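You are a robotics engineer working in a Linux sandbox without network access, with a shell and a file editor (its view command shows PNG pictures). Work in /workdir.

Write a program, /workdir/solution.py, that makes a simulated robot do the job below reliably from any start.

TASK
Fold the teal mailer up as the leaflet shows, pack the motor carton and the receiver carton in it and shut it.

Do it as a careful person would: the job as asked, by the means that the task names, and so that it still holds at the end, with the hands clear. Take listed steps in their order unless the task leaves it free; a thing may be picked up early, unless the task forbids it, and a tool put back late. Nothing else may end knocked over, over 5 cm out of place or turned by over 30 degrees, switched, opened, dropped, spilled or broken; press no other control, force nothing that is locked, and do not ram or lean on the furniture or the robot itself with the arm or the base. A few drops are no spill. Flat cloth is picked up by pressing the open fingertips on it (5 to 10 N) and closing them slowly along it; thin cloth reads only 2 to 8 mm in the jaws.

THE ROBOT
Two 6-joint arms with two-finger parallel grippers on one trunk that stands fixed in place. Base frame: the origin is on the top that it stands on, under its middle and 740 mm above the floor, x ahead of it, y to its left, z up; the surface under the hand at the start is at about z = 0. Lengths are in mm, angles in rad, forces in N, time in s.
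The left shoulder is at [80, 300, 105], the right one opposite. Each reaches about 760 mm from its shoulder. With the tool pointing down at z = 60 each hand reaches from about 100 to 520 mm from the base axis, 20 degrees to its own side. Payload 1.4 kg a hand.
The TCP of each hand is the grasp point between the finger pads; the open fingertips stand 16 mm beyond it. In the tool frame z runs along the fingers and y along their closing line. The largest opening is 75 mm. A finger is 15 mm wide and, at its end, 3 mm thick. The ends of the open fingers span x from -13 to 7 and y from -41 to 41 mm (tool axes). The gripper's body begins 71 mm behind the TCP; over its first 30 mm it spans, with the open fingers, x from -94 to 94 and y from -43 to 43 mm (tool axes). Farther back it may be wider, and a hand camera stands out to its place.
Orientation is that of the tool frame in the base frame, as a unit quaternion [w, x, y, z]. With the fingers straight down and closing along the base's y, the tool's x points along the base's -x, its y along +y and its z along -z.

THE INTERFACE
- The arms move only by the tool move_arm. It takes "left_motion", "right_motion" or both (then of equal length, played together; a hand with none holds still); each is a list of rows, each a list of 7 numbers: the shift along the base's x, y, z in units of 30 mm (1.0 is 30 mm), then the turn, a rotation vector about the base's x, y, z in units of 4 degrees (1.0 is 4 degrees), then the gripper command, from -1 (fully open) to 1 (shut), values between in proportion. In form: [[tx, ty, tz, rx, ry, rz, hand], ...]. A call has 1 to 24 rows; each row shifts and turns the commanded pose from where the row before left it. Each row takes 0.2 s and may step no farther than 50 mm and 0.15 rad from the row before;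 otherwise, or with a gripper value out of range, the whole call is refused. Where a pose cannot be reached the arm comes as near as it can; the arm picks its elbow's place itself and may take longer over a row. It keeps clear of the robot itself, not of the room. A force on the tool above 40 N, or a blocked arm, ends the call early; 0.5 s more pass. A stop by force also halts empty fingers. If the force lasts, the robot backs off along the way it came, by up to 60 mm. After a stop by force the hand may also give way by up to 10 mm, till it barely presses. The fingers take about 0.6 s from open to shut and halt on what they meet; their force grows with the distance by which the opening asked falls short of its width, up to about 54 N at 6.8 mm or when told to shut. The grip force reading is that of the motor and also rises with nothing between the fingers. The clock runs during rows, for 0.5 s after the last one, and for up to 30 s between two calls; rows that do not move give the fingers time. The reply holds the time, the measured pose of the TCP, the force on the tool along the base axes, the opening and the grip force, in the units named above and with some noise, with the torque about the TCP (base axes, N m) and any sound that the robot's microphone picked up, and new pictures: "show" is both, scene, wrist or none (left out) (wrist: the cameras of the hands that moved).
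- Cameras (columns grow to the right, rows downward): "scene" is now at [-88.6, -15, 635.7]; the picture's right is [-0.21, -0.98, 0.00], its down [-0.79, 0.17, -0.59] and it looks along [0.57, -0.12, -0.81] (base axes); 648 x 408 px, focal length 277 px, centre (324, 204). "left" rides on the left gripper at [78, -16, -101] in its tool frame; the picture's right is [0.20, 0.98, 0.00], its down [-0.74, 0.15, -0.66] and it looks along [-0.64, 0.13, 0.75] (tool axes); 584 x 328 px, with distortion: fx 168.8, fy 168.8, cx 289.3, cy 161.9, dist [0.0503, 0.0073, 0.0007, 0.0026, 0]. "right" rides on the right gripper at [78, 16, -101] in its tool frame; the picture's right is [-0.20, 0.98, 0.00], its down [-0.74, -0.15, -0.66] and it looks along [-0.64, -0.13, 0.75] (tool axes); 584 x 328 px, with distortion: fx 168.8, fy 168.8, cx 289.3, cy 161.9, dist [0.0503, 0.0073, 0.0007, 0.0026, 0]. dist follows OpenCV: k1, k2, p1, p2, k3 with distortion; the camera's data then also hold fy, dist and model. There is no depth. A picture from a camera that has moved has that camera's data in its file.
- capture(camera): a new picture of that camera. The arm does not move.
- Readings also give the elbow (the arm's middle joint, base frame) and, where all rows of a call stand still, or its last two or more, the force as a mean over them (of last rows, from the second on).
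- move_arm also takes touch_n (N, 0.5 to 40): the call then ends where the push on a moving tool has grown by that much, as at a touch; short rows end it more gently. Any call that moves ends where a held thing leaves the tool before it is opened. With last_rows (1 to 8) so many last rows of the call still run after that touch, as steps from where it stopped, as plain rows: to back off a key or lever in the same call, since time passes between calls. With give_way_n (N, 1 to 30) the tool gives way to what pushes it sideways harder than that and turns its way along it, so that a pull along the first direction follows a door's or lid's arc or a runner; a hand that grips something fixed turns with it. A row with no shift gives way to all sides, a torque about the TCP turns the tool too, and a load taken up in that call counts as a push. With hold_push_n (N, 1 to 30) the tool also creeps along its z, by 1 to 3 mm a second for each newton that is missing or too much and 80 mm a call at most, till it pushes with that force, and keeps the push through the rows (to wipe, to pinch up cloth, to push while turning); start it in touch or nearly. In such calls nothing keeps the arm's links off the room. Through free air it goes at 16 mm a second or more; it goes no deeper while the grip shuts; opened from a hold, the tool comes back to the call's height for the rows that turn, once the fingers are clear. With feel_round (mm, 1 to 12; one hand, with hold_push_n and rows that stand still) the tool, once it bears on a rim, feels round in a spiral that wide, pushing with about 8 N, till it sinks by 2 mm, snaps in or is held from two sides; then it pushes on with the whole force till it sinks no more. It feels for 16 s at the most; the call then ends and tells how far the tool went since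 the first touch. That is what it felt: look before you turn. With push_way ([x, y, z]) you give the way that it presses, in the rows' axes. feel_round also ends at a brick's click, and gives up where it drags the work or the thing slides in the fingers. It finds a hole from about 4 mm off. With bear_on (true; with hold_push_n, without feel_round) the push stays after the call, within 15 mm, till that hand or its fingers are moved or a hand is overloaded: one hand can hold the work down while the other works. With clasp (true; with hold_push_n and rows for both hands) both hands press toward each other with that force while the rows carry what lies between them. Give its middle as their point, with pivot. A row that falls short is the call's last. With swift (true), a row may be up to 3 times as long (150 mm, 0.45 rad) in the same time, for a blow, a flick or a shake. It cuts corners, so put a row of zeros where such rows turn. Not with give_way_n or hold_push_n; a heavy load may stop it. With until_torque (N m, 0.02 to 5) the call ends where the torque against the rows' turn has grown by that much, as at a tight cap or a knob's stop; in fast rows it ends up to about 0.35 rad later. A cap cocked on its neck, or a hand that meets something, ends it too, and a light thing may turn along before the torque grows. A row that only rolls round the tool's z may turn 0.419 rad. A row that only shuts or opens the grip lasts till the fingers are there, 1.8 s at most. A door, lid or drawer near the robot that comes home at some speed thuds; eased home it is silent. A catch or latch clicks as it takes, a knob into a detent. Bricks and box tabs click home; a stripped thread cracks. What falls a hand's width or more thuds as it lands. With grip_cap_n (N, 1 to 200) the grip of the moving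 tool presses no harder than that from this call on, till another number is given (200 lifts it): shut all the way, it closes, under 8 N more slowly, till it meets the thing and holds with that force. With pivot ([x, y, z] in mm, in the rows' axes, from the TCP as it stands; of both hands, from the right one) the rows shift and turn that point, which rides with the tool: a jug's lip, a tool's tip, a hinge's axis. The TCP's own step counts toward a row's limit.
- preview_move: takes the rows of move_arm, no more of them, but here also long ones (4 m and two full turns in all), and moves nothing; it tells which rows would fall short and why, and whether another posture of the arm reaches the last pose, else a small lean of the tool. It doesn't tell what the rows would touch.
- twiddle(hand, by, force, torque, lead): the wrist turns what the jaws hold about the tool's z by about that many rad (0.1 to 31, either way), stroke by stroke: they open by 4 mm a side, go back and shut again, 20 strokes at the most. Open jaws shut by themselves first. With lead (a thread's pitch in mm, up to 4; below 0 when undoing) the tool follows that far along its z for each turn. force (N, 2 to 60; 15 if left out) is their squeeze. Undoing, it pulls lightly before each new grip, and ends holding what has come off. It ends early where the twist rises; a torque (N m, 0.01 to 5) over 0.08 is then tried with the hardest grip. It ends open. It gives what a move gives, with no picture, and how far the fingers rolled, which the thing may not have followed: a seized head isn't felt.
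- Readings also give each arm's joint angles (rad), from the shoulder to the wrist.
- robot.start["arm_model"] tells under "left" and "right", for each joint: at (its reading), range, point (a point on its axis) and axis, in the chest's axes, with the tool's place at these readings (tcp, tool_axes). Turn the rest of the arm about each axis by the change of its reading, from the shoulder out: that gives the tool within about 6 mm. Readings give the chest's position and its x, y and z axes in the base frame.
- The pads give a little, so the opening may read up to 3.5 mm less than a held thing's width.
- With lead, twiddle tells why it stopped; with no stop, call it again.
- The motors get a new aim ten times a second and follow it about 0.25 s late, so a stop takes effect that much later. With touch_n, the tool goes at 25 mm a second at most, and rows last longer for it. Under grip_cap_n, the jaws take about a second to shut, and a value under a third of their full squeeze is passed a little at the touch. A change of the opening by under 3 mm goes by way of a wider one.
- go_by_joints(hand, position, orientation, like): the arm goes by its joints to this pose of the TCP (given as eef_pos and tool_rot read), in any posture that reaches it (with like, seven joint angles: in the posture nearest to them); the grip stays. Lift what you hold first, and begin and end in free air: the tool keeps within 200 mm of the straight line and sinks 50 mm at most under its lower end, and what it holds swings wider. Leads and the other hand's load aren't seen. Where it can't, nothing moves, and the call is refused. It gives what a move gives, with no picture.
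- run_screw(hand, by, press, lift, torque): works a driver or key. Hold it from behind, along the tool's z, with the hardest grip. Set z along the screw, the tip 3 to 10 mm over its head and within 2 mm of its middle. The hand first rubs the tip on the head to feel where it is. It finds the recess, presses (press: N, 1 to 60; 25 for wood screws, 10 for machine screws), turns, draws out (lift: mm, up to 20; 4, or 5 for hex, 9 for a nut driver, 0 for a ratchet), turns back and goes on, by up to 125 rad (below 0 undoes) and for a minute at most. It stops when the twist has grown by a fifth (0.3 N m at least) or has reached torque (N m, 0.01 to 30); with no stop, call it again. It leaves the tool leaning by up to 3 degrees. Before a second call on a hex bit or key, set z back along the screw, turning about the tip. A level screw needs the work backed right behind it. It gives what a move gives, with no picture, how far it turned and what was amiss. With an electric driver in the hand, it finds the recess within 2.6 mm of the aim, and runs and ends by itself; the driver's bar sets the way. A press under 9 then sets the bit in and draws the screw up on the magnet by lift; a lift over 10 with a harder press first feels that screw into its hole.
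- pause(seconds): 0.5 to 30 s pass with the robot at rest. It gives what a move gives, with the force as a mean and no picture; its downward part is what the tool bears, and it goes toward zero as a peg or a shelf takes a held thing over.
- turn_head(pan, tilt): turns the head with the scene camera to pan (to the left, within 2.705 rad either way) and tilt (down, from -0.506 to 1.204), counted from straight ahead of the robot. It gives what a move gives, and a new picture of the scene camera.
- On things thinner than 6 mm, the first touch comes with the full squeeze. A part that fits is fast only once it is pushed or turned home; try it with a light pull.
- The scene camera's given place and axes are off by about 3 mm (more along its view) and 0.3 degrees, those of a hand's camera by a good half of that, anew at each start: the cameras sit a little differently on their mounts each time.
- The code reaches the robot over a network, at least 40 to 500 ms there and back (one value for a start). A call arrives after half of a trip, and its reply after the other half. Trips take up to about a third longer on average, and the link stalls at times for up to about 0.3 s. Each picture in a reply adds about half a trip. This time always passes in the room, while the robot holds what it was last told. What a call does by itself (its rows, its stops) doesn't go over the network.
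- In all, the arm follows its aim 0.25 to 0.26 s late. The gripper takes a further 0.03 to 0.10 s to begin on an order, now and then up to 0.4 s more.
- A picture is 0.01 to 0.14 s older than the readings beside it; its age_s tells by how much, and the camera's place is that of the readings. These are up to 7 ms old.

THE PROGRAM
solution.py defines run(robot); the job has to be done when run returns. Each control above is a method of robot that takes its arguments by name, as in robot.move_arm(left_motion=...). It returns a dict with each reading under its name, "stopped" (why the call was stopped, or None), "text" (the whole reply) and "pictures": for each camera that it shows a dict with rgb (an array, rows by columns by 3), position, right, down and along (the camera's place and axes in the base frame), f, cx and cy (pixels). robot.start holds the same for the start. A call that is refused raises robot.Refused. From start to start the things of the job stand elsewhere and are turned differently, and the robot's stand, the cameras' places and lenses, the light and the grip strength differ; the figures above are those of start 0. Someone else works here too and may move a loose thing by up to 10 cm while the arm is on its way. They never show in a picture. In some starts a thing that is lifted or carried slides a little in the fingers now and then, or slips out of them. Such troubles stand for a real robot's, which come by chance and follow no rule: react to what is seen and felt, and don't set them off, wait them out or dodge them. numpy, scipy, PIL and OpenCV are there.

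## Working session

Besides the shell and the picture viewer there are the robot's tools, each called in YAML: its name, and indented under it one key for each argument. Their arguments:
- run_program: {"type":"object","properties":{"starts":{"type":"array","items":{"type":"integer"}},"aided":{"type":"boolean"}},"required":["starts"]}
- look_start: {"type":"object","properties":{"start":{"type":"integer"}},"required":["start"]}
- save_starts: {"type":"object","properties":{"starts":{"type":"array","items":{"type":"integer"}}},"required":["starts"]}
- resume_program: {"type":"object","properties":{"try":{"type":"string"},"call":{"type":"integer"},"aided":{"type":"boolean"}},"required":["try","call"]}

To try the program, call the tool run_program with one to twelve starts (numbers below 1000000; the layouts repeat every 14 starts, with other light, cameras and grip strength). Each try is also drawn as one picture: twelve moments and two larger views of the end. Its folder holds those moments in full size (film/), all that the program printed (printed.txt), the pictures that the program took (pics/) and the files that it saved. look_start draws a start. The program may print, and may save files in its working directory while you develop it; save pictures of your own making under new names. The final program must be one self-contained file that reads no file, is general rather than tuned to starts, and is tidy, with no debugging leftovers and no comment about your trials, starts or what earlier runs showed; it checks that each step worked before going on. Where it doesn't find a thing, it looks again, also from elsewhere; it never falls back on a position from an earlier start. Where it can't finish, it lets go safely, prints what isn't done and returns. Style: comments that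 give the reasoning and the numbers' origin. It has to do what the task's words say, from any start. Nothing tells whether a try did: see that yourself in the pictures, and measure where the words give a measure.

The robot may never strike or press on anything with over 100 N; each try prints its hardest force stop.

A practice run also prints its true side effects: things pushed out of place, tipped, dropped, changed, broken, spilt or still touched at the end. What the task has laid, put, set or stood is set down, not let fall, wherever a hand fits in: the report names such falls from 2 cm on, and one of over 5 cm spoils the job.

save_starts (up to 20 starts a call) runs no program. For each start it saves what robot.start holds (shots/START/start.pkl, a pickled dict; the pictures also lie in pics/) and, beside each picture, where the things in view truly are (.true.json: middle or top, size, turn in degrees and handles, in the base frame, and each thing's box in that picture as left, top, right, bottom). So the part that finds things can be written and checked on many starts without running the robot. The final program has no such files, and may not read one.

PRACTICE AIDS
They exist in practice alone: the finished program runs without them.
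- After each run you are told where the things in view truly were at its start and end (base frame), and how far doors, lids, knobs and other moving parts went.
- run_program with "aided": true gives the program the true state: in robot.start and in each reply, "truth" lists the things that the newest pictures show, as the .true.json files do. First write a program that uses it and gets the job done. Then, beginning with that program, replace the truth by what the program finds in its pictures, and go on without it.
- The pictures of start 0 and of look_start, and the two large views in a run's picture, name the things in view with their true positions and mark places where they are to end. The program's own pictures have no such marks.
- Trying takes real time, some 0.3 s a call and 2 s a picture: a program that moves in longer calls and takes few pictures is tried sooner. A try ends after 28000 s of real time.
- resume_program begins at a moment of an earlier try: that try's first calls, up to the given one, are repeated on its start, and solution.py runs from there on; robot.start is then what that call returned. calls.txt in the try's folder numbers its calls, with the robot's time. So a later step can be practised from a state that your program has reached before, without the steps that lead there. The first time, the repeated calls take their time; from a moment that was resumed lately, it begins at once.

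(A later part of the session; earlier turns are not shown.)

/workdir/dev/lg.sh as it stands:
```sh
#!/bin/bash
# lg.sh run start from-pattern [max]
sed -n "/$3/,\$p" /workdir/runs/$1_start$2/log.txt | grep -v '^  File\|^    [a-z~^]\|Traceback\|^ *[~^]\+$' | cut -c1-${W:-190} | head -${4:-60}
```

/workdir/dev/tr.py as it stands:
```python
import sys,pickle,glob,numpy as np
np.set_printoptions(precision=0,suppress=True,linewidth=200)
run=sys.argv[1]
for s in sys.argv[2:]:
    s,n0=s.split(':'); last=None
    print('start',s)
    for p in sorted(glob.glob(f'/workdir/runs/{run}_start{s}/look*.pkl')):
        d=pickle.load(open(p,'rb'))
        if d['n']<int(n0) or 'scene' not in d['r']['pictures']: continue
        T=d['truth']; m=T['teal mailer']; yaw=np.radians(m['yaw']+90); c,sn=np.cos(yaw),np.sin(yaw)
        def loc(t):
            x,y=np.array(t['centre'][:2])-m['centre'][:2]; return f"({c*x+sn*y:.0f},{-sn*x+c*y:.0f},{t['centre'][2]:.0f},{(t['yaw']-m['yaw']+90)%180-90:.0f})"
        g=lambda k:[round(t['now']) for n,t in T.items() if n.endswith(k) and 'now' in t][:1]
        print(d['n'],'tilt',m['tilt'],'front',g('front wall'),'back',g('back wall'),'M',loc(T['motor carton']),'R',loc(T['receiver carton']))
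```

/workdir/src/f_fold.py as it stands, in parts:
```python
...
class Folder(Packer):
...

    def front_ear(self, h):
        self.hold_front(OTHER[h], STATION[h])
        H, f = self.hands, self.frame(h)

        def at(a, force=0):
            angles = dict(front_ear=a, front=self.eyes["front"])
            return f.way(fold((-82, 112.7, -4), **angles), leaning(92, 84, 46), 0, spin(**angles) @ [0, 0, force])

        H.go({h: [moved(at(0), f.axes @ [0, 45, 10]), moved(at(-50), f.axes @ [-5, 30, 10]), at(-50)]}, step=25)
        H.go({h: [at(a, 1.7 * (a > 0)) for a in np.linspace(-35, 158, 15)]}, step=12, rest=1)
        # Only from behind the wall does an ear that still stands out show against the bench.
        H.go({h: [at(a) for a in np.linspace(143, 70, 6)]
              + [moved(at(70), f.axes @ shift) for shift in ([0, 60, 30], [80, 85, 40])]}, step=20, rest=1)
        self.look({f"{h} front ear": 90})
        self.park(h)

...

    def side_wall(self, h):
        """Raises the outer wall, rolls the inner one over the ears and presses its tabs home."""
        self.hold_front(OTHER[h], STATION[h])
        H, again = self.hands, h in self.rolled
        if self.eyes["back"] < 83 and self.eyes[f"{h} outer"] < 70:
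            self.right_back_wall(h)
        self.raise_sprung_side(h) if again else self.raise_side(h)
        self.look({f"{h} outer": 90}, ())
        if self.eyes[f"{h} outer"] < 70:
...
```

```bash
cd /workdir; W=170 dev/lg.sh 070 3 'packing the motor' 36 | grep -v 'CARTON'; python3 dev/tr.py 070 0:300 1:295 5:280 9:295 10:285 | awk '/start/{print;n=0;next}{ if(n++<14) print}' | cut -c1-90 | awk 'NR%1==0' | grep -v 'M ([-0-9]*,-[0-9][0-9][0-9]' | awk '{k=$(NF-2) $(NF); if(k!=p) print; p=k}'
```

```text
== #229 t494 real 1487 packing the motor carton
   peek#240 lower:900 [253. -13.  12.] 0 r [-93. 361.   3.] F [ 0.  0. -1.] w 43.2 
   peek#242 set_down:1054 [253. -13.  12.] 0 r [-93. 360.   3.] F [0. 0. 2.] w 52.2 
   peek#254 pack:1099 [253. -13.  12.] 0 r [-19. 138.  17.] F [-1.  0.  3.] w 43.0 
#255 t539 pack [253. -13.  12.] err [-1.4 -0.3  0. ] tilt 0 
   peek#257 pack:1102 [253. -13.  12.] 0 r [-6. 28. 77.] F [-0.  0.  1.] w 43.0 
   peek#264 lower:900 [252. -14.  12.] 0 r [-1. 29.  7.] F [ 0.  0. -3.] w 43.0 
   peek#266 set_down:1054 [251. -20.  15.] 0 r [ 2. 23.  7.] F [-0.  0.  1.] w 52.0 
#272 t559 pack [251. -20.  15.] err [-1.  -0.8 -0.1] tilt 0 
== #273 t559 real 1632 packing the receiver carton
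   peek#282 pack:1099 [251. -20.  15.] 0 l [-21. 139.  18.] F [0. 0. 1.] w 43.4 
#283 t578 pack [251. -20.  15.] err [-0.9 -1.2 -0.1] tilt 0 
   peek#285 pack:1102 [251. -20.  15.] 0 l [-6. 27. 79.] F [0. 0. 0.] w 43.4 
   peek#292 lower:900 [250. -19.  14.] 0 l [ 1. 28.  7.] F [-0.  0. -1.] w 43.4 
   peek#294 set_down:1054 [247. -16.  13.] 0 l [ 3. 23.  7.] F [-1.  0.  2.] w 54.4 
#300 t598 pack [246. -15.  12.] err [-0.3 -1.   0.8] tilt 0 
== #301 t598 real 1719 moving the tray
#306 t607 hold_front [238.  -7.   1.] err [-0.1 -1.8  0.3] tilt 7 front=89(-6) lid=1(+4)
   WRONG front
#311 t615 let_go [237.  -7.   0.] err [-0.5 -0.1  0.5] tilt 0 front=89(-13)
   WRONG front
== #311 t615 real 1762 folding the tuck flap
#326 t653 tuck_flap [240.  -8.   0.] err [-0.7 -0.6  0.4] tilt 0 tuck=58(-0)
== #326 t653 real 1877 folding the left wing
#331 t662 hold_front [243. -29.   8.] err [-0.4  0.1  0.5] tilt 7 front=89(-5) Rwing=0(+5) tuck=58(+17)
   WRONG lid tuck
#338 t681 wing [246. -31.   8.] err [-1.3 -0.   0.1] tilt 0 front=82(+1) Rwing=0(+2) tuck=56(+9)
== #338 t681 real 1981 folding the right wing
#343 t688 let_go [246. -32.   8.] err [-1.2 -1.3  0.8] tilt 0 Lwing=85(+1) tuck=56(+1)
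#348 t698 hold_front [240. -16. -10.] err [-0.2 -1.4 -0. ] tilt 0 
start 0
310 tilt 0 front [90] back [86] M (-3,-28,13,89) R (121,356,9,-55)
319 tilt 0 front [90] back [86] M (-3,-28,13,89) R (81,269,9,-58)
327 tilt 0 front [90] back [86] M (-3,-28,13,89) R (-19,140,24,-72)
330 tilt 0 front [90] back [86] M (-3,-28,13,89) R (-6,31,80,-90)
337 tilt 0 front [90] back [86] M (-3,-28,13,89) R (-1,30,11,-90)
339 tilt 0 front [90] back [86] M (-0,-37,13,-87) R (-0,26,12,-88)
350 tilt 7 front [90] back [86] M (0,-40,20,-90) R (4,23,19,89)
354 tilt 0 front [90] back [86] M (2,-40,13,-90) R (6,23,12,89)
start 1
295 tilt 0 front [89] back [87] M (3,-26,13,-90) R (9,198,23,-73)
298 tilt 0 front [89] back [87] M (3,-26,13,-90) R (-11,35,80,-90)
305 tilt 0 front [89] back [87] M (2,-27,13,-90) R (-4,30,12,-89)
307 tilt 0 front [89] back [87] M (5,-35,13,-87) R (-4,28,12,-88)
318 tilt 8 front [90] back [87] M (4,-47,21,78) R (-6,26,18,89)
322 tilt 0 front [90] back [87] M (6,-46,13,78) R (-4,26,12,88)
337 tilt 0 front [90] back [87] M (6,-46,13,79) R (-4,26,12,89)
343 tilt 5 front [88] back [87] M (6,-43,18,88) R (-4,29,16,-88)
350 tilt 0 front [83] back [91] M (8,-44,13,89) R (-3,29,12,-87)
354 tilt 0 front [83] back [91] M (7,-43,13,88) R (-3,29,12,-88)
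360 tilt 4 front [85] back [91] M (7,-44,16,89) R (-3,29,14,-87)
start 5
280 tilt 0 front [90] back [86] M (1,-27,13,89) R (-22,145,22,-72)
282 tilt 0 front [90] back [86] M (1,-27,13,89) R (-8,36,80,-90)
289 tilt 0 front [90] back [86] M (3,-27,13,-90) R (-1,31,12,-88)
291 tilt 0 front [90] back [86] M (4,-35,13,-86) R (-1,30,12,-88)
302 tilt 6 front [88] back [86] M (5,-37,19,-88) R (-1,28,17,-89)
306 tilt 0 front [88] back [86] M (6,-37,13,-88) R (1,28,12,-89)
321 tilt 0 front [87] back [86] M (6,-37,13,-87) R (0,28,12,-89)
327 tilt 4 front [86] back [86] M (6,-35,16,-84) R (-2,29,15,-88)
334 tilt 0 front [83] back [91] M (6,-35,13,-84) R (-2,29,12,-89)
344 tilt 3 front [85] back [91] M (6,-36,16,-84) R (-1,28,14,-89)
352 tilt 1 front [82] back [91] M (5,-36,14,-84) R (-2,28,12,-88)
start 9
297 tilt 0 front [90] back [89] M (-1,-29,13,89) R (-16,138,24,-72)
300 tilt 0 front [90] back [89] M (-1,-29,13,89) R (-4,30,82,-90)
307 tilt 0 front [90] back [89] M (-1,-29,13,89) R (3,30,12,-90)
309 tilt 0 front [90] back [89] M (1,-37,13,-88) R (3,25,12,-88)
320 tilt 8 front [90] back [89] M (-2,-43,20,85) R (2,22,19,88)
324 tilt 0 front [90] back [89] M (0,-43,13,86) R (3,21,12,88)
339 tilt 0 front [90] back [89] M (-2,-43,13,84) R (3,21,12,87)
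345 tilt 5 front [87] back [89] M (-3,-42,17,86) R (4,22,16,88)
353 tilt 0 front [82] back [91] M (-2,-42,13,87) R (5,22,12,88)
357 tilt 0 front [82] back [91] M (-2,-42,13,87) R (5,22,12,89)
363 tilt 0 front [83] back [91] M (-2,-42,14,87) R (5,21,12,88)
start 10
289 tilt 0 front [90] back [86] M (-4,-29,13,89) R (-13,136,25,-72)
292 tilt 0 front [90] back [86] M (-4,-29,13,89) R (-2,28,82,-90)
299 tilt 0 front [90] back [86] M (-4,-29,13,89) R (4,28,12,-90)
301 tilt 0 front [90] back [86] M (-3,-41,13,-89) R (5,27,12,-89)
312 tilt 8 front [90] back [86] M (-2,-45,20,87) R (2,25,19,89)
316 tilt 0 front [90] back [85] M (-1,-44,13,87) R (3,26,12,89)
331 tilt 0 front [90] back [85] M (-2,-45,13,86) R (4,25,12,88)
337 tilt 7 front [90] back [85] M (-5,-44,19,89) R (12,29,20,-90)
344 tilt 1 front [82] back [91] M (-3,-44,13,-90) R (12,29,13,-89)
348 tilt 0 front [82] back [91] M (-4,-44,13,89) R (11,29,12,-89)
354 tilt 0 front [83] back [91] M (-4,-43,14,89) R (12,30,12,-89)
```

```bash
cd /workdir; cat dev/dry.py dev/v.sh; sed -n 110,359p src/b_sight.py
```

```text
import inspect
class Dry:
    class Refused(Exception): pass
    def __init__(s,n):
        s.start=pickle.load(open(f'/workdir/shots/{n}/start.pkl','rb')); s.T=truth_of(n); s.t=0; s.calls=0; s.G={}; s.pics=0
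    def turn_head(s,**k): return dict(text='')
    def move_arm(s,**k):
        H=J.hands; r=dict(text='heard: click' if any(f.function=='seat' for f in inspect.stack()) else '',stopped=None,pictures={}); s.calls+=1
        Q={h:H.joints(h) for h in HANDS}; P={h:H.command[h] for h in HANDS}; W={h:H.width(h) for h in HANDS}
        n=len(k.get('left_motion') or k['right_motion']); s.t+=0.2*n+0.8
        name=[f for f in inspect.stack() if f.function not in('move_arm','send','go','<lambda>','park','press','release')][0]; key=f'{name.function}:{name.lineno}'
        for i in range(n):
            for h in HANDS:
                if h+'_motion' in k:
                    row=np.array(k[h+'_motion'][i]); assert np.isfinite(row).all() and abs(row[6])<=1
                    P[h]=(P[h][0]+30*row[:3],turn(np.radians(4*row[3:6]))@P[h][1]); Q[h]=H.model[h].solve(*P[h],Q[h])[0]; W[h]=(1-row[6])*37.5
            B={h:body(H.model[h],Q[h],W[h]) for h in HANDS}; g={}
            g['hands']=min(cdist(a,b).min()-ra-rb for a,ra in B['left'].values() for b,rb in B['right'].values())
            if name.function in('pack','pick','set_down','lower','shelve') and J.eyes['back']>70:
                M=J.eyes.mailer; c=M.corners(J.eyes.state); pts=np.vstack([M.edge_points(c,np.arange(len(M.face)))]+[c[f[0]]*a+c[f[len(f)//2]]*b+c[f[1]]*(1-a-b) for f in M.faces for a in np.linspace(0,1,8) for b in np.linspace(0,1-a,8)]); pts=pts[pts[:,2]>10]
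                for h in HANDS:
                    for nm,(p,rr) in B[h].items():
                        p=np.vstack([line(p[i-1],p[i],6) for i in range(len(p))]); g[f'{h[0]} {nm}/mailer']=cdist(p,pts).min()-rr
            for h in HANDS:
                if h+'_motion' not in k: continue
                for nm,(p,rr) in B[h].items():
                    nm=nm if isinstance(nm,str) else 'finger'
                    g[h[0]+' '+nm+'/wall']=WALL-p[:,1].max()-rr; g[h[0]+' '+nm+'/post']=min(cdist(p,q).min()-rr-rq for q,rq in POST.values())
                    if nm not in("column","upper arm","elbow","forearm"):
                        for o in("column","upper arm"): g[f'{h[0]} {nm}/{o}']=cdist(p,B[h][o][0]).min()-rr-B[h][o][1]
                        if nm!='finger' and (p[:,0]<420).any(): g[f'{h[0]} {nm}/table']=p[p[:,0]<420,2].min()-rr+8
            a=min(g,key=g.get)
            if g[a]<s.G.get(key,(22,))[0]: s.G[key]=(round(g[a]),a)
        for h in HANDS:
            x,y,z,w=Rotation.from_matrix(P[h][1]).as_quat(); q=np.zeros(7); q[JOINTS]=Q[h]
            if W[h] in(37,39) or abs(W[h]-37)<.01 or abs(W[h]-39)<.01: W[h]+=6
            r.update({h+'_eef_pos':P[h][0],h+'_tool_rot':[w,x,y,z],h+'_joint angles':q,h+'_width':W[h]})
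        if 'show' in k: r['pictures']=s.start['pictures']; s.pics+=2
        return r
def unreach(s,h,goal,miss,q):
    name=[f for f in inspect.stack() if f.function not in('unreach','plan','go','<dictcomp>','<lambda>','park','press','release')][0]; key=f'{name.function}:{name.lineno} reach'
    a=s.arm[h]; j=np.minimum(q-a.limits[:,0],a.limits[:,1]-q).argmin()+1
    if -miss<s.robot.G.get(key,(-8,))[0]: s.robot.G[key]=(-round(miss),f'{h} J{j}')
Hands.out_of_reach=unreach
for n in sys.argv[1:]:
    R=Dry(n); J=Folder(R); E=J.eyes; T=R.T; C={c:dict(x=T[c+' carton']['centre'][0],y=T[c+' carton']['centre'][1],yaw=T[c+' carton']['yaw']) for c in CARTONS}; IN=set()
    E.state.update(true_place(T)); E.find_blank=lambda:1; E.calibrate=lambda v:True
    def look(*h): R.pics+=1+len(h)
    E.look=look; E.find_carton=lambda n,c:dict(C[n]); E.check_carton=lambda n,c,h:c; E.shows_inside=lambda n,c:n in IN
    def wrap_(name,fn):
        old=getattr(J,name)
        def new(*a): r=old(*a); fn(*a); return r
        setattr(J,name,new)
    def stroke(goal,old=J.stroke):
        p=E.place(); off=goal-p; old(goal); d=off[:2]/max(1,abs(wrap(off[2]))/45); E.state['x']+=.9*d[0]; E.state['y']+=.9*d[1]; print('stroke',p,end=' ')
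    J.stroke=stroke
    wrap_('flick',lambda:E.state.update(front=14)); wrap_('right_back_wall',lambda *a:E.state.update(back=82)); wrap_('back_ear',lambda *a:E.state.update(back=70))
    wrap_('back_wall',lambda *a:E.state.update(back=85)); wrap_('seat',lambda *a:E.state.update(back=90))
    def put(h,name,way):
        p=way.tip; C[name].update(x=p[0],y=p[1],yaw=np.degrees(np.arctan2(way.R[1,0],way.R[0,0])))
        if abs(p[1])<100: IN.add(name)
    wrap_('set_down',put)
    def slid(h,name,c): p=np.array([c['x'],c['y']]); p=p+100*unit([240,170*SIGN[h]]-p); C[name].update(x=p[0],y=p[1]); print('slid',end=' ')
    wrap_('slide_out',slid)
    for f in (J.wake,J.clear_bench,J.fold_tray,J.pack_all,J.close_lid): f()
    print('\n',n,'t',round(R.t),'calls',R.calls,'pics',R.pics,{k:v for k,v in R.G.items() if len(sys.argv)==2 or k.split(':')[0] in('stroke','pick','shelve','slide_out','pack','set_down','wake','lower','clear_bench','calibrate')})
#!/bin/bash
cd /workdir/dev; f=$1; shift; cat ../src/[a-g]_*.py vkit.py $f > ../tmp/v_$f; python3 ../tmp/v_$f "$@"

def tint(name, rgb):
    """How strongly each pixel has a thing's colour: as a difference of channels, which mixes
    evenly across an edge, and as a share of the brightness, which holds in shadow. The share is
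    scaled so that 1 lies about midway between the thing and the bench."""
    r, g, b = np.moveaxis(rgb, -1, 0)
    if name == "mailer":        # teal; neither the blue carton nor anything grass green
        strength = g - r - 1.5 * np.maximum(0, b - 1.1 * g) - 2 * np.maximum(0, 0.7 * g - b)
        return strength, strength / (g + r + 8) / 0.11
    if name == "receiver":      # blue
        return b - g, (b - g) / (b + g + 8) / 0.07
    strength = np.minimum(r - g, 1.6 * (g - b))      # orange; not the red tray
    return strength, strength / (r + g + 8) / 0.14


# --------------------------------------------------------------------------- the robot's shape

def line(a, b, count=2):
    return np.linspace(a, b, count)


def body(arm, q, width):
    """The parts of an arm as measured in pictures: name -> (points, radius round them)."""
    p, R, points, axes = arm.chain(q)
    tool = lambda local: p + np.asarray(local, float) @ R.T
    side = np.sign(points[0][1])
    parts = {
        "column": (line(points[0] * [1, 1, 0] + [0, 0, 25], points[1] + [0, 0, 25], 4), 48),
        "upper arm": (line(points[1], points[2], 8), 35),
        "elbow": (points[2] + line(-20 * axes[2], 20 * axes[2]) + [0, 0, 20], 58),
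        "forearm": (line(points[2] + [0, 0, 45], points[3], 8), 33),
        "wrist": (np.array([points[3] - 30 * axes[3], points[3] + 30 * axes[3],
                            points[4] + 45 * unit(points[4] - points[5])]), 38),
        "neck": (tool(line([-44, 0, -95], [-44, 0, -190], 4)), 31),
        "rail": (tool([(x, y, -74) for x in (-84, -40, 4) for y in (-36, 0, 36)]), 11),
        "stalk": (tool(line([-20, 0, -119], [85, -16 * side, -114], 5)), 8),
        "camera": (tool([[87, -17 * side, -111]]), 23),
    }
    for s in (1, -1):
        y = s * width / 2
        parts["finger", s] = (tool([(0, y, 12), (3, y + 8 * s, -62), (-84, y + 8 * s, -62), (-82, y + 8 * s, -46)]), 6)
    return parts


# The head's post rises from a round foot at the origin and leans back.
POST = {"foot": (np.array([[0.0, 0, 20]]), 50), "post": (line([0, 0, 60], [-80, 0, 420], 12), 27)}


# --------------------------------------------------------------------------- seeing

class View:
    """A picture redrawn for an ideal camera in the same place. A plan is redrawn as looking
    straight down, 2 mm to the pixel on the bench, with x upward."""

    def __init__(self, name, picture, hands, plan=False):
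        self.name, self.centre, self.plan = name, np.array(picture["position"], float), plan or name == "scene"
        self.axes = orthonormal(np.column_stack([picture["right"], picture["down"], picture["along"]]))
        K = np.array([[picture["f"], 0, picture["cx"] - 0.5],
                      [0, picture.get("fy", picture["f"]), picture["cy"] - 0.5], [0, 0, 1]])
        if self.plan:
            self.redraw = self.axes.T @ np.array([[0, -1, 0], [-1, 0, 0], [0, 0, -1.0]])
            # From x = 600 back to -80, short of the leaflet's teal drawings, and y = 500 to -580.
            self.f, self.size, self.middle = self.centre[2] / 2, (540, 340), ([500, 600] - self.centre[1::-1]) / 2
        else:
            self.redraw, self.f, self.size, self.middle = np.eye(3), K[0, 0], picture["rgb"].shape[1::-1], K[:2, 2]
        ideal = np.array([[self.f, 0, self.middle[0]], [0, self.f, self.middle[1]], [0, 0, 1]])
        maps = cv2.initUndistortRectifyMap(K, np.array(picture.get("dist", np.zeros(5)), float),
                                           self.redraw.T, ideal, self.size, cv2.CV_32FC1)
        self.rgb = cv2.GaussianBlur(cv2.remap(picture["rgb"].astype(np.float32), *maps, cv2.INTER_LINEAR), (0, 0), 0.6)
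        rays = np.dstack([*np.meshgrid(*map(np.arange, self.size)) - self.middle[:, None, None], np.full(self.size[::-1], self.f)])
        ahead = (rays @ self.redraw[2] > 0).astype(np.uint8)
        self.inside = cv2.erode(cv2.remap(np.ones(picture["rgb"].shape[:2], np.uint8), *maps, cv2.INTER_NEAREST) & ahead,
                                np.ones((5, 5), np.uint8))
        self.rgb *= ahead[..., None]
        self.joints = {h: (hands.model[h], hands.fine_joints(h), hands.width(h)) for h in HANDS}

    def aim(self, state):
        """The camera's true place and axes for the arm's and the mount's errors in the state."""
        error = np.array([state[self.name, k] for k in range(6)])
        centre, axes = self.centre + self.axes @ error[:3], self.axes @ turn(np.radians(error[3:])) @ self.redraw
        if self.name == "scene":
            return centre, axes
        model, q, _ = self.joints[self.name]
        play = np.radians([state.get((self, k), 0) for k in range(6)])
        (p, R), (true_p, true_R) = model.pose(q), model.corrected(arm_errors(state, self.name)).pose(q + play)
        return true_p + true_R @ R.T @ (centre - p), true_R @ R.T @ axes

    def pixels(self, seen):
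        return self.middle + self.f * seen[:, :2] / np.maximum(seen[:, 2:], 1e-3)

    def prepare(self, solid, state, margin=5):
        """Finds the pixels of the solid's colour, and those where the robot or the mailer may hide it."""
        self.pose = centre, axes = self.aim(state)
        self.strength, self.share = tint(solid.name, self.rgb)
        self.free = self.inside & (solid.name == "mailer" or tint("mailer", self.rgb)[1] < 1)
        beyond = np.inf if self.plan else np.linalg.norm([state["x"], state["y"], 0] - centre) + 130
        ring = np.array([(cosd(a), sind(a)) for a in range(0, 360, 30)])
        parts = list(POST.values())
        for h, (model, q, width) in self.joints.items():
            parts += [part for name, part in body(model.corrected(arm_errors(state, h)), q, width).items()
                      if h != self.name or name not in ("camera", "stalk")]
        for points, radius in parts:
            seen = (points - centre) @ axes
            seen = seen[(seen[:, 2] > 10) & (np.linalg.norm(seen, axis=1) < beyond + radius)]
            if len(seen):
                first = np.cross(seen, [0.01, 1, 0.0])
                across = [v / np.linalg.norm(v, axis=1)[:, None] for v in (first, np.cross(seen, first))]
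                rim = (seen[:, None] + (radius + margin) * ring @ np.stack(across, 1)).reshape(-1, 3)
                outline = np.clip(self.pixels(rim[rim[:, 2] > 5]), -3000, 3000).astype(np.int32)
                cv2.fillConvexPoly(self.free, cv2.convexHull(outline), 0)
        # What has the colour is not the robot, whatever the model says. Print and slots are filled in.
        self.coloured = ((self.share > 1) & (self.strength > 3)).astype(np.uint8)
        cv2.drawContours(self.coloured, cv2.findContours(self.coloured, cv2.RETR_EXTERNAL, cv2.CHAIN_APPROX_SIMPLE)[0], -1, 1, -1)
        self.vote = cv2.resize(np.where(self.coloured, 1, -1.0 * self.free).astype(np.float32), None, fx=0.5, fy=0.5,
                               interpolation=cv2.INTER_AREA)
        distance = centre[2] if self.plan else np.linalg.norm([state["x"], state["y"], 30] - centre)
        self.pixel_area = (2 * distance / self.f) ** 2

    def outline(self, solid, corners, pose, scale=1.0):
        """The solid's silhouette, and which faces look at the camera."""
        seen = (corners - pose[0]) @ pose[1]
        picture = np.zeros((int(self.size[1] * scale), int(self.size[0] * scale)), np.uint8)
        first = np.array([face[:3] for face in solid.faces])
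        a, b, c = seen[first.T]
        facing = (np.cross(b - a, c - b) * a).sum(1) < 0
        for face, front in zip(solid.faces, facing):
            if front:
                polygon = seen[face]
                if polygon[:, 2].min() < 15:
                    polygon = cut_off(polygon, 15)
                if len(polygon):
                    cv2.fillPoly(picture, [(((self.pixels(polygon) + 0.5) * scale - 0.5) * 16).astype(np.int32)], 1, shift=4)
        return picture, facing

    def agreement(self, solid, corners):
        """Area (mm2) of the silhouette that has the solid's colour, less that which has not. A rim
        of two pixels is let off, since cut edges are brown and a panel may be seen edge on."""
        silhouette, kernel = self.outline(solid, corners, self.pose, 0.5)[0], np.ones((3, 3), np.uint8)
        return self.pixel_area * (cv2.mean(self.vote, silhouette)[0] * cv2.countNonZero(silhouette)
                                  - self.vote[(silhouette > cv2.erode(silhouette, kernel)) & (self.vote < 0)].sum())

    def edges(self, solid, corners, pose, reach):
        """Looks across the silhouette, up to `reach` pixels, for where the colour ends. Gives the
        edge samples that found it, the pixels found, and the normals."""
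        silhouette, facing = self.outline(solid, corners, pose)
        chosen = np.flatnonzero(facing[solid.face])
        seen = (solid.edge_points(corners, chosen) - pose[0]) @ pose[1]
        run = (corners[solid.end[chosen]] - corners[solid.start[chosen]]) @ pose[1]
        at = self.pixels(seen)
        run = self.pixels(seen + run / np.linalg.norm(run, axis=1)[:, None]) - at
        normal = np.c_[-run[:, 1], run[:, 0]] / (np.linalg.norm(run, axis=1)[:, None] + 1e-9)
        pick = lambda image, p: map_coordinates(image, [p[..., 1], p[..., 0]], order=1, output=float)
        keep = ((seen[:, 2] > 25) & (pick(silhouette, at + 2 * normal) < 0.3) & (pick(silhouette, at + 4 * normal) < 0.3)
                & (pick(silhouette, at - 2 * normal) > 0.7))
        chosen, at, normal = chosen[keep], at[keep], normal[keep]
        steps = np.arange(-reach - 3, reach + 3.1, 0.5)
        across = at[:, None] + normal[:, None] * steps[:, None]
        strength, share, free = (pick(image, across) for image in (self.strength, self.share, self.free))
        k = np.arange(6, len(steps) - 6)
        fall = strength[:, :-4] - strength[:, 4:]
        good = (share[:, k - 4] > 1.2) & (share[:, k + 5] < 0.8) & (free[:, k + 5] > 0.9) & (strength[:, k - 4] > 5)
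        merit = np.where(good, fall[:, k - 2] / np.maximum(strength[:, k - 4], 5) * np.exp(-0.5 * (steps[k] / reach) ** 2), 0)
        rows = np.flatnonzero(merit.max(1, initial=0) > 0.2)
        best = k[merit[rows].argmax(1)] if len(rows) else rows
        # The middle of the fall in colour, to a fraction of a pixel.
        near = best[:, None] + np.arange(-3, 4)
        weight = np.maximum(fall[rows[:, None], near - 2], 0) ** 3
        found = (weight * steps[near]).sum(1) / weight.sum(1)
        return chosen[rows], at[rows] + normal[rows] * found[:, None], normal[rows]


def cut_off(polygon, depth):
    """The part of a polygon that lies at least so far in front of the camera."""
    kept = []
    for a, b in zip(polygon, np.roll(polygon, -1, 0)):
        if a[2] >= depth:
            kept.append(a)
        if (a[2] >= depth) != (b[2] >= depth):
            kept.append(a + (b - a) * (depth - a[2]) / (b[2] - a[2]))
    return np.array(kept)


PLAY = 0.15     # degrees by which a joint's offset differs from one posture to another


def arm_errors(state, hand):
    return np.array([state[hand, "arm", k] for k in range(11)])


def scan(views, solid, state, choices):
    """The state with the one of the changes that agrees best with the pictures, and by how much
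    (mm2) that beats the first of them."""
    merit = []
    for change in choices:
        corners = solid.corners({**state, **change})
        merit.append(sum(view.agreement(solid, corners) for view in views))
    return {**state, **choices[int(np.argmax(merit))]}, max(merit) - merit[0]


def search(view, solid, state, turns, reach):
    """Slides the silhouette over a plan, up to `reach` mm, at each of the turns."""
    pad, best = int(reach / 4), (-np.inf, state)
    vote = np.pad(view.vote, pad)
    for angle in turns:
        turned = {**state, "yaw": wrap(state["yaw"] + angle)}
        silhouette = view.outline(solid, solid.corners(turned), view.pose, 0.5)[0].astype(np.float32)
        _, merit, _, (column, row) = cv2.minMaxLoc(cv2.matchTemplate(vote, silhouette, cv2.TM_CCORR))
        if merit > best[0]:
            best = merit, {**turned, "x": state["x"] - 4 * (row - pad), "y": state["y"] - 4 * (column - pad)}
    return best[1]


def polish(views, solid, state, doubt, reaches, prior=None):
    """Fits the entries of the state that `doubt` names (with their standard deviations about the
    prior) to the edges in the pictures. Gives the state, the standard deviations that are left,
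    and for each view the number of edge samples that fit."""
    play = {(view, k): PLAY for view in views if view.name in HANDS for k in range(6)}
    names, sd = [*doubt, *play], np.array([*doubt.values(), *play.values()], float)
    centre = np.array([(prior or state).get(name, 0) for name in names])
    x = (np.array([state.get(name, 0) for name in names]) - centre) / sd
    at = lambda x: {**state, **dict(zip(names, centre + x * sd))}
    for reach in reaches:
        now = at(x)
        corners, poses = solid.corners(now), [view.aim(now) for view in views]
        found = [view.edges(solid, corners, pose, reach) for view, pose in zip(views, poses)]

        def misses(i, corners, pose):
            chosen, pixels, normals = found[i]
            seen = (solid.edge_points(corners, chosen) - pose[0]) @ pose[1]
            return ((views[i].pixels(seen) - pixels) * normals).sum(1)

        def slope(name, nudged):
            camera = name[0] if isinstance(name, tuple) else None
            moved = corners if camera else solid.corners(nudged)
            return np.concatenate([misses(i, moved, view.aim(nudged) if camera else poses[i]) - parts[i]
                                   if camera in (None, view, view.name) else 0 * parts[i] for i, view in enumerate(views)])

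        parts = [misses(i, corners, pose) for i, pose in enumerate(poses)]
        miss = np.concatenate(parts)
        J = np.array([slope(name, {**now, name: now[name] + 0.01 * s}) / 0.01 for name, s in zip(names, sd)]).T
        # Neighbouring samples err alike, so each counts as if it were good to 1.5 pixels only.
        step, scale = np.zeros(len(x)), max(0.7, reach / 4)
        for _ in range(6):
            weight = 1 / (1 + ((miss + J @ step) / scale) ** 2) / max(1.5, scale) ** 2
            normal = J.T @ (J * weight[:, None]) + np.eye(len(x))
            step = np.linalg.solve(normal, -J.T @ (weight * miss) - x)
        x = x + step
    fits = np.split(np.abs(miss + J @ step) < 1.5, np.cumsum([len(f[0]) for f in found])[:-1])
    fitted = {name: value for name, value in at(x).items() if name not in play}
    return fitted, dict(zip(doubt, sd * np.sqrt(np.diag(np.linalg.inv(normal))))), [int(f.sum()) for f in fits]
```

```bash
cd /workdir; for s in 0 1 3 4 5 7 9 10; do echo "=== $s"; sed '/packing the motor/q' runs/070_start$s/log.txt | grep -B1 'WRONG' | grep -v '^--' | cut -c1-170;  sed '/folding the tuck flap/q' runs/070_start$s/log.txt | grep 'PRINT\|TEXT\|ELBOW' | grep -v click | cut -c1-110 | awk '/ELBOW/{e=e" "$2;next}{print}END{if(e)print "ELBOW"e}'; sed '/packing the motor/q' runs/070_start$s/log.txt | grep '^#' | grep -v CARTON | awk '{printf "%s ",$3}' | sed 's/hold_front/H/g; s/find_blank//g; s/let_go/g/g; s/back_ear/be/g; s/front_ear/fe/g; s/side_wall/sw/g; s/right_back_wall/RBW/g'; echo; done
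```

```text
=== 0
PRINT packing the receiver carton: the receiver carton is not in the grip
ELBOW 355 352 355 355 354
calibrate calibrate calibrate stroke stroke stroke front_wall flick front_wall swing back_wall H be be fe g H be fe RBW sw seat g H sw seat g 
=== 1
  #208 TEXT ['stopped in row 6 (right hand): the held thing left the tool; the commanded pose is now the measu
PRINT packing the receiver carton: the receiver carton has moved
ELBOW 351
calibrate calibrate calibrate stroke stroke front_wall flick front_wall swing back_wall H be fe g H be fe RBW sw seat g H sw seat g 
=== 3
ELBOW 351
calibrate calibrate calibrate stroke stroke stroke front_wall flick front_wall swing back_wall H be fe g H be fe RBW sw seat g H sw seat g 
=== 4
  #215 TEXT ['stopped in row 6 (right hand): the held thing left the tool; the commanded pose is now the measu
ELBOW 365 351 359 351
calibrate calibrate calibrate stroke stroke front_wall flick front_wall swing back_wall H be fe g H be fe RBW sw seat g H sw seat g 
=== 5
  #209 TEXT ['stopped in row 6 (right hand): the held thing left the tool; the commanded pose is now the measu
ELBOW 358 354
calibrate calibrate calibrate stroke stroke front_wall flick front_wall swing back_wall H be fe g H be fe RBW sw seat g H sw seat g 
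=== 7
calibrate calibrate calibrate stroke stroke front_wall flick front_wall swing back_wall H be fe g H be fe RBW sw seat g H sw seat g 
=== 9
ELBOW 356
calibrate calibrate calibrate stroke stroke stroke front_wall flick front_wall swing back_wall H be fe g H be fe RBW sw seat g H sw seat g 
=== 10
#80 t160 swing [238. -14.   0.] err [-1.  -1.   0.4] tilt 0 front=77(+54)
   WRONG front
  #107 TEXT ['the left forearm leant on something, up to 7 N']
  #180 TEXT ['stopped in row 6 (left hand): the held thing left the tool; the commanded pose is now the measur
calibrate calibrate calibrate stroke stroke stroke front_wall flick front_wall swing back_wall H be fe g H be fe RBW sw seat g H sw seat g 
```

```bash
cd /workdir; grep -n -B14 -A4 'leant' runs/070_start10/log.txt | cut -c1-200; sed -n '104,110p' runs/070_start10/calls.txt | cut -c1-200; grep -l 'leant' runs/*/log.txt; grep -h 'leant' runs/*/log.txt | cut -c1-100 | tail -20
```

```text
19-#52 t99 front_wall [247. -46.  96.] err [-0.3 -0.9 -0.4] tilt 0 
20-== #54 t108 real 276 lifting the front wall's edge
21-#61 t121 flick [247. -46.  96.] err [-0.2 -0.9 -0.4] tilt 0 front=10(-1)
22-#71 t141 front_wall [247. -46.  96.] err [-0.4 -0.7 -0.3] tilt 0 front=76(+0) Lfe=-7(+1) Rfe=-7(+2)
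23-== #71 t141 real 364 folding the back wall
24-== #71 t141 real 364 turning the blank round
25-#80 t160 swing [238. -14.   0.] err [-1.  -1.   0.4] tilt 0 front=77(+54)
26-   WRONG front
27-#102 t214 back_wall [240. -14.   2.] err [-2.  -0.9 -0.5] tilt 0 Lbe=-17(-1) Rbe=-17(-4) Rfe=-7(-4) Rinner=0(-4) Router=0(+4) Rtop=0(-4)
28-== #102 t214 real 546 moving the motor carton aside
29-#103 t214 CARTON motor ([203.0, -392.0, 10.0], 64.0, 0) scene [-1.  -0.6  0.2]
30-== #103 t214 real 551 moving the receiver carton aside
31-#104 t214 CARTON receiver ([249.0, 288.0, 9.0], -130.0, 0) scene [-0.4 -0.2  0.2]
32-== #105 t219 real 556 folding the right back ear
33:  #107 TEXT ['the left forearm leant on something, up to 7 N']
34-#110 t228 hold_front [255. -20.  12.] err [-0.1 -2.4 -0.4] tilt 0 back=65(-1) front=90(+2) Lbe=-12(-4) Rfe=-7(+0)
35-   peek#113 back_ear:1343 [255. -19.  12.] 2 r [48. 80. 39.] F [-1. -6. -3.] w 0.0 back=102 front=92 Lbe=-12 Lfe=-7 Rbe=12 Rfe=-7 Rwing=-4
36-   peek#115 back_ear:1344 [253. -21.  11.] 0 r [ 48. 173.  57.] F [ 0. -1. -1.] w 0.0 back=87 Rbe=4 Rwing=-1
37-   peek#118 back_ear:1346 [254. -19.  12.] 0 r [ 55. 130.  19.] F [ 0. -3. -0.] w 0.0 
104 216.9 s capture
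105 219.4 s move_arm
106 222.7 s move_arm
107 224.8 s move_arm
108 227.7 s move_arm
109 227.7 s capture
110 227.9 s capture
runs/031_start6/log.txt
runs/035_start6/log.txt
runs/049_start6/log.txt
runs/070_start10/log.txt
  TEXT ['the right forearm leant on something, up to 7 N']
  TEXT ['the right forearm leant on something, up to 11 N']
  TEXT ['the right forearm leant on something, up to 12 N']
  TEXT ['the left forearm leant on something, up to 19 N', 'stops so far: 1', 'stopped in row 3 (lef
  TEXT ['the left forearm leant on something, up to 59 N', 'hardest press of base, trunk or arm so f
  TEXT ['the left forearm leant on something, up to 9 N', 'hardest press of base, trunk or arm so fa
  TEXT ["right hand out of reach, approached as far as the arm can: row 17 (row 17: the arm would me
  #107 TEXT ['the left forearm leant on something, up to 7 N']
```

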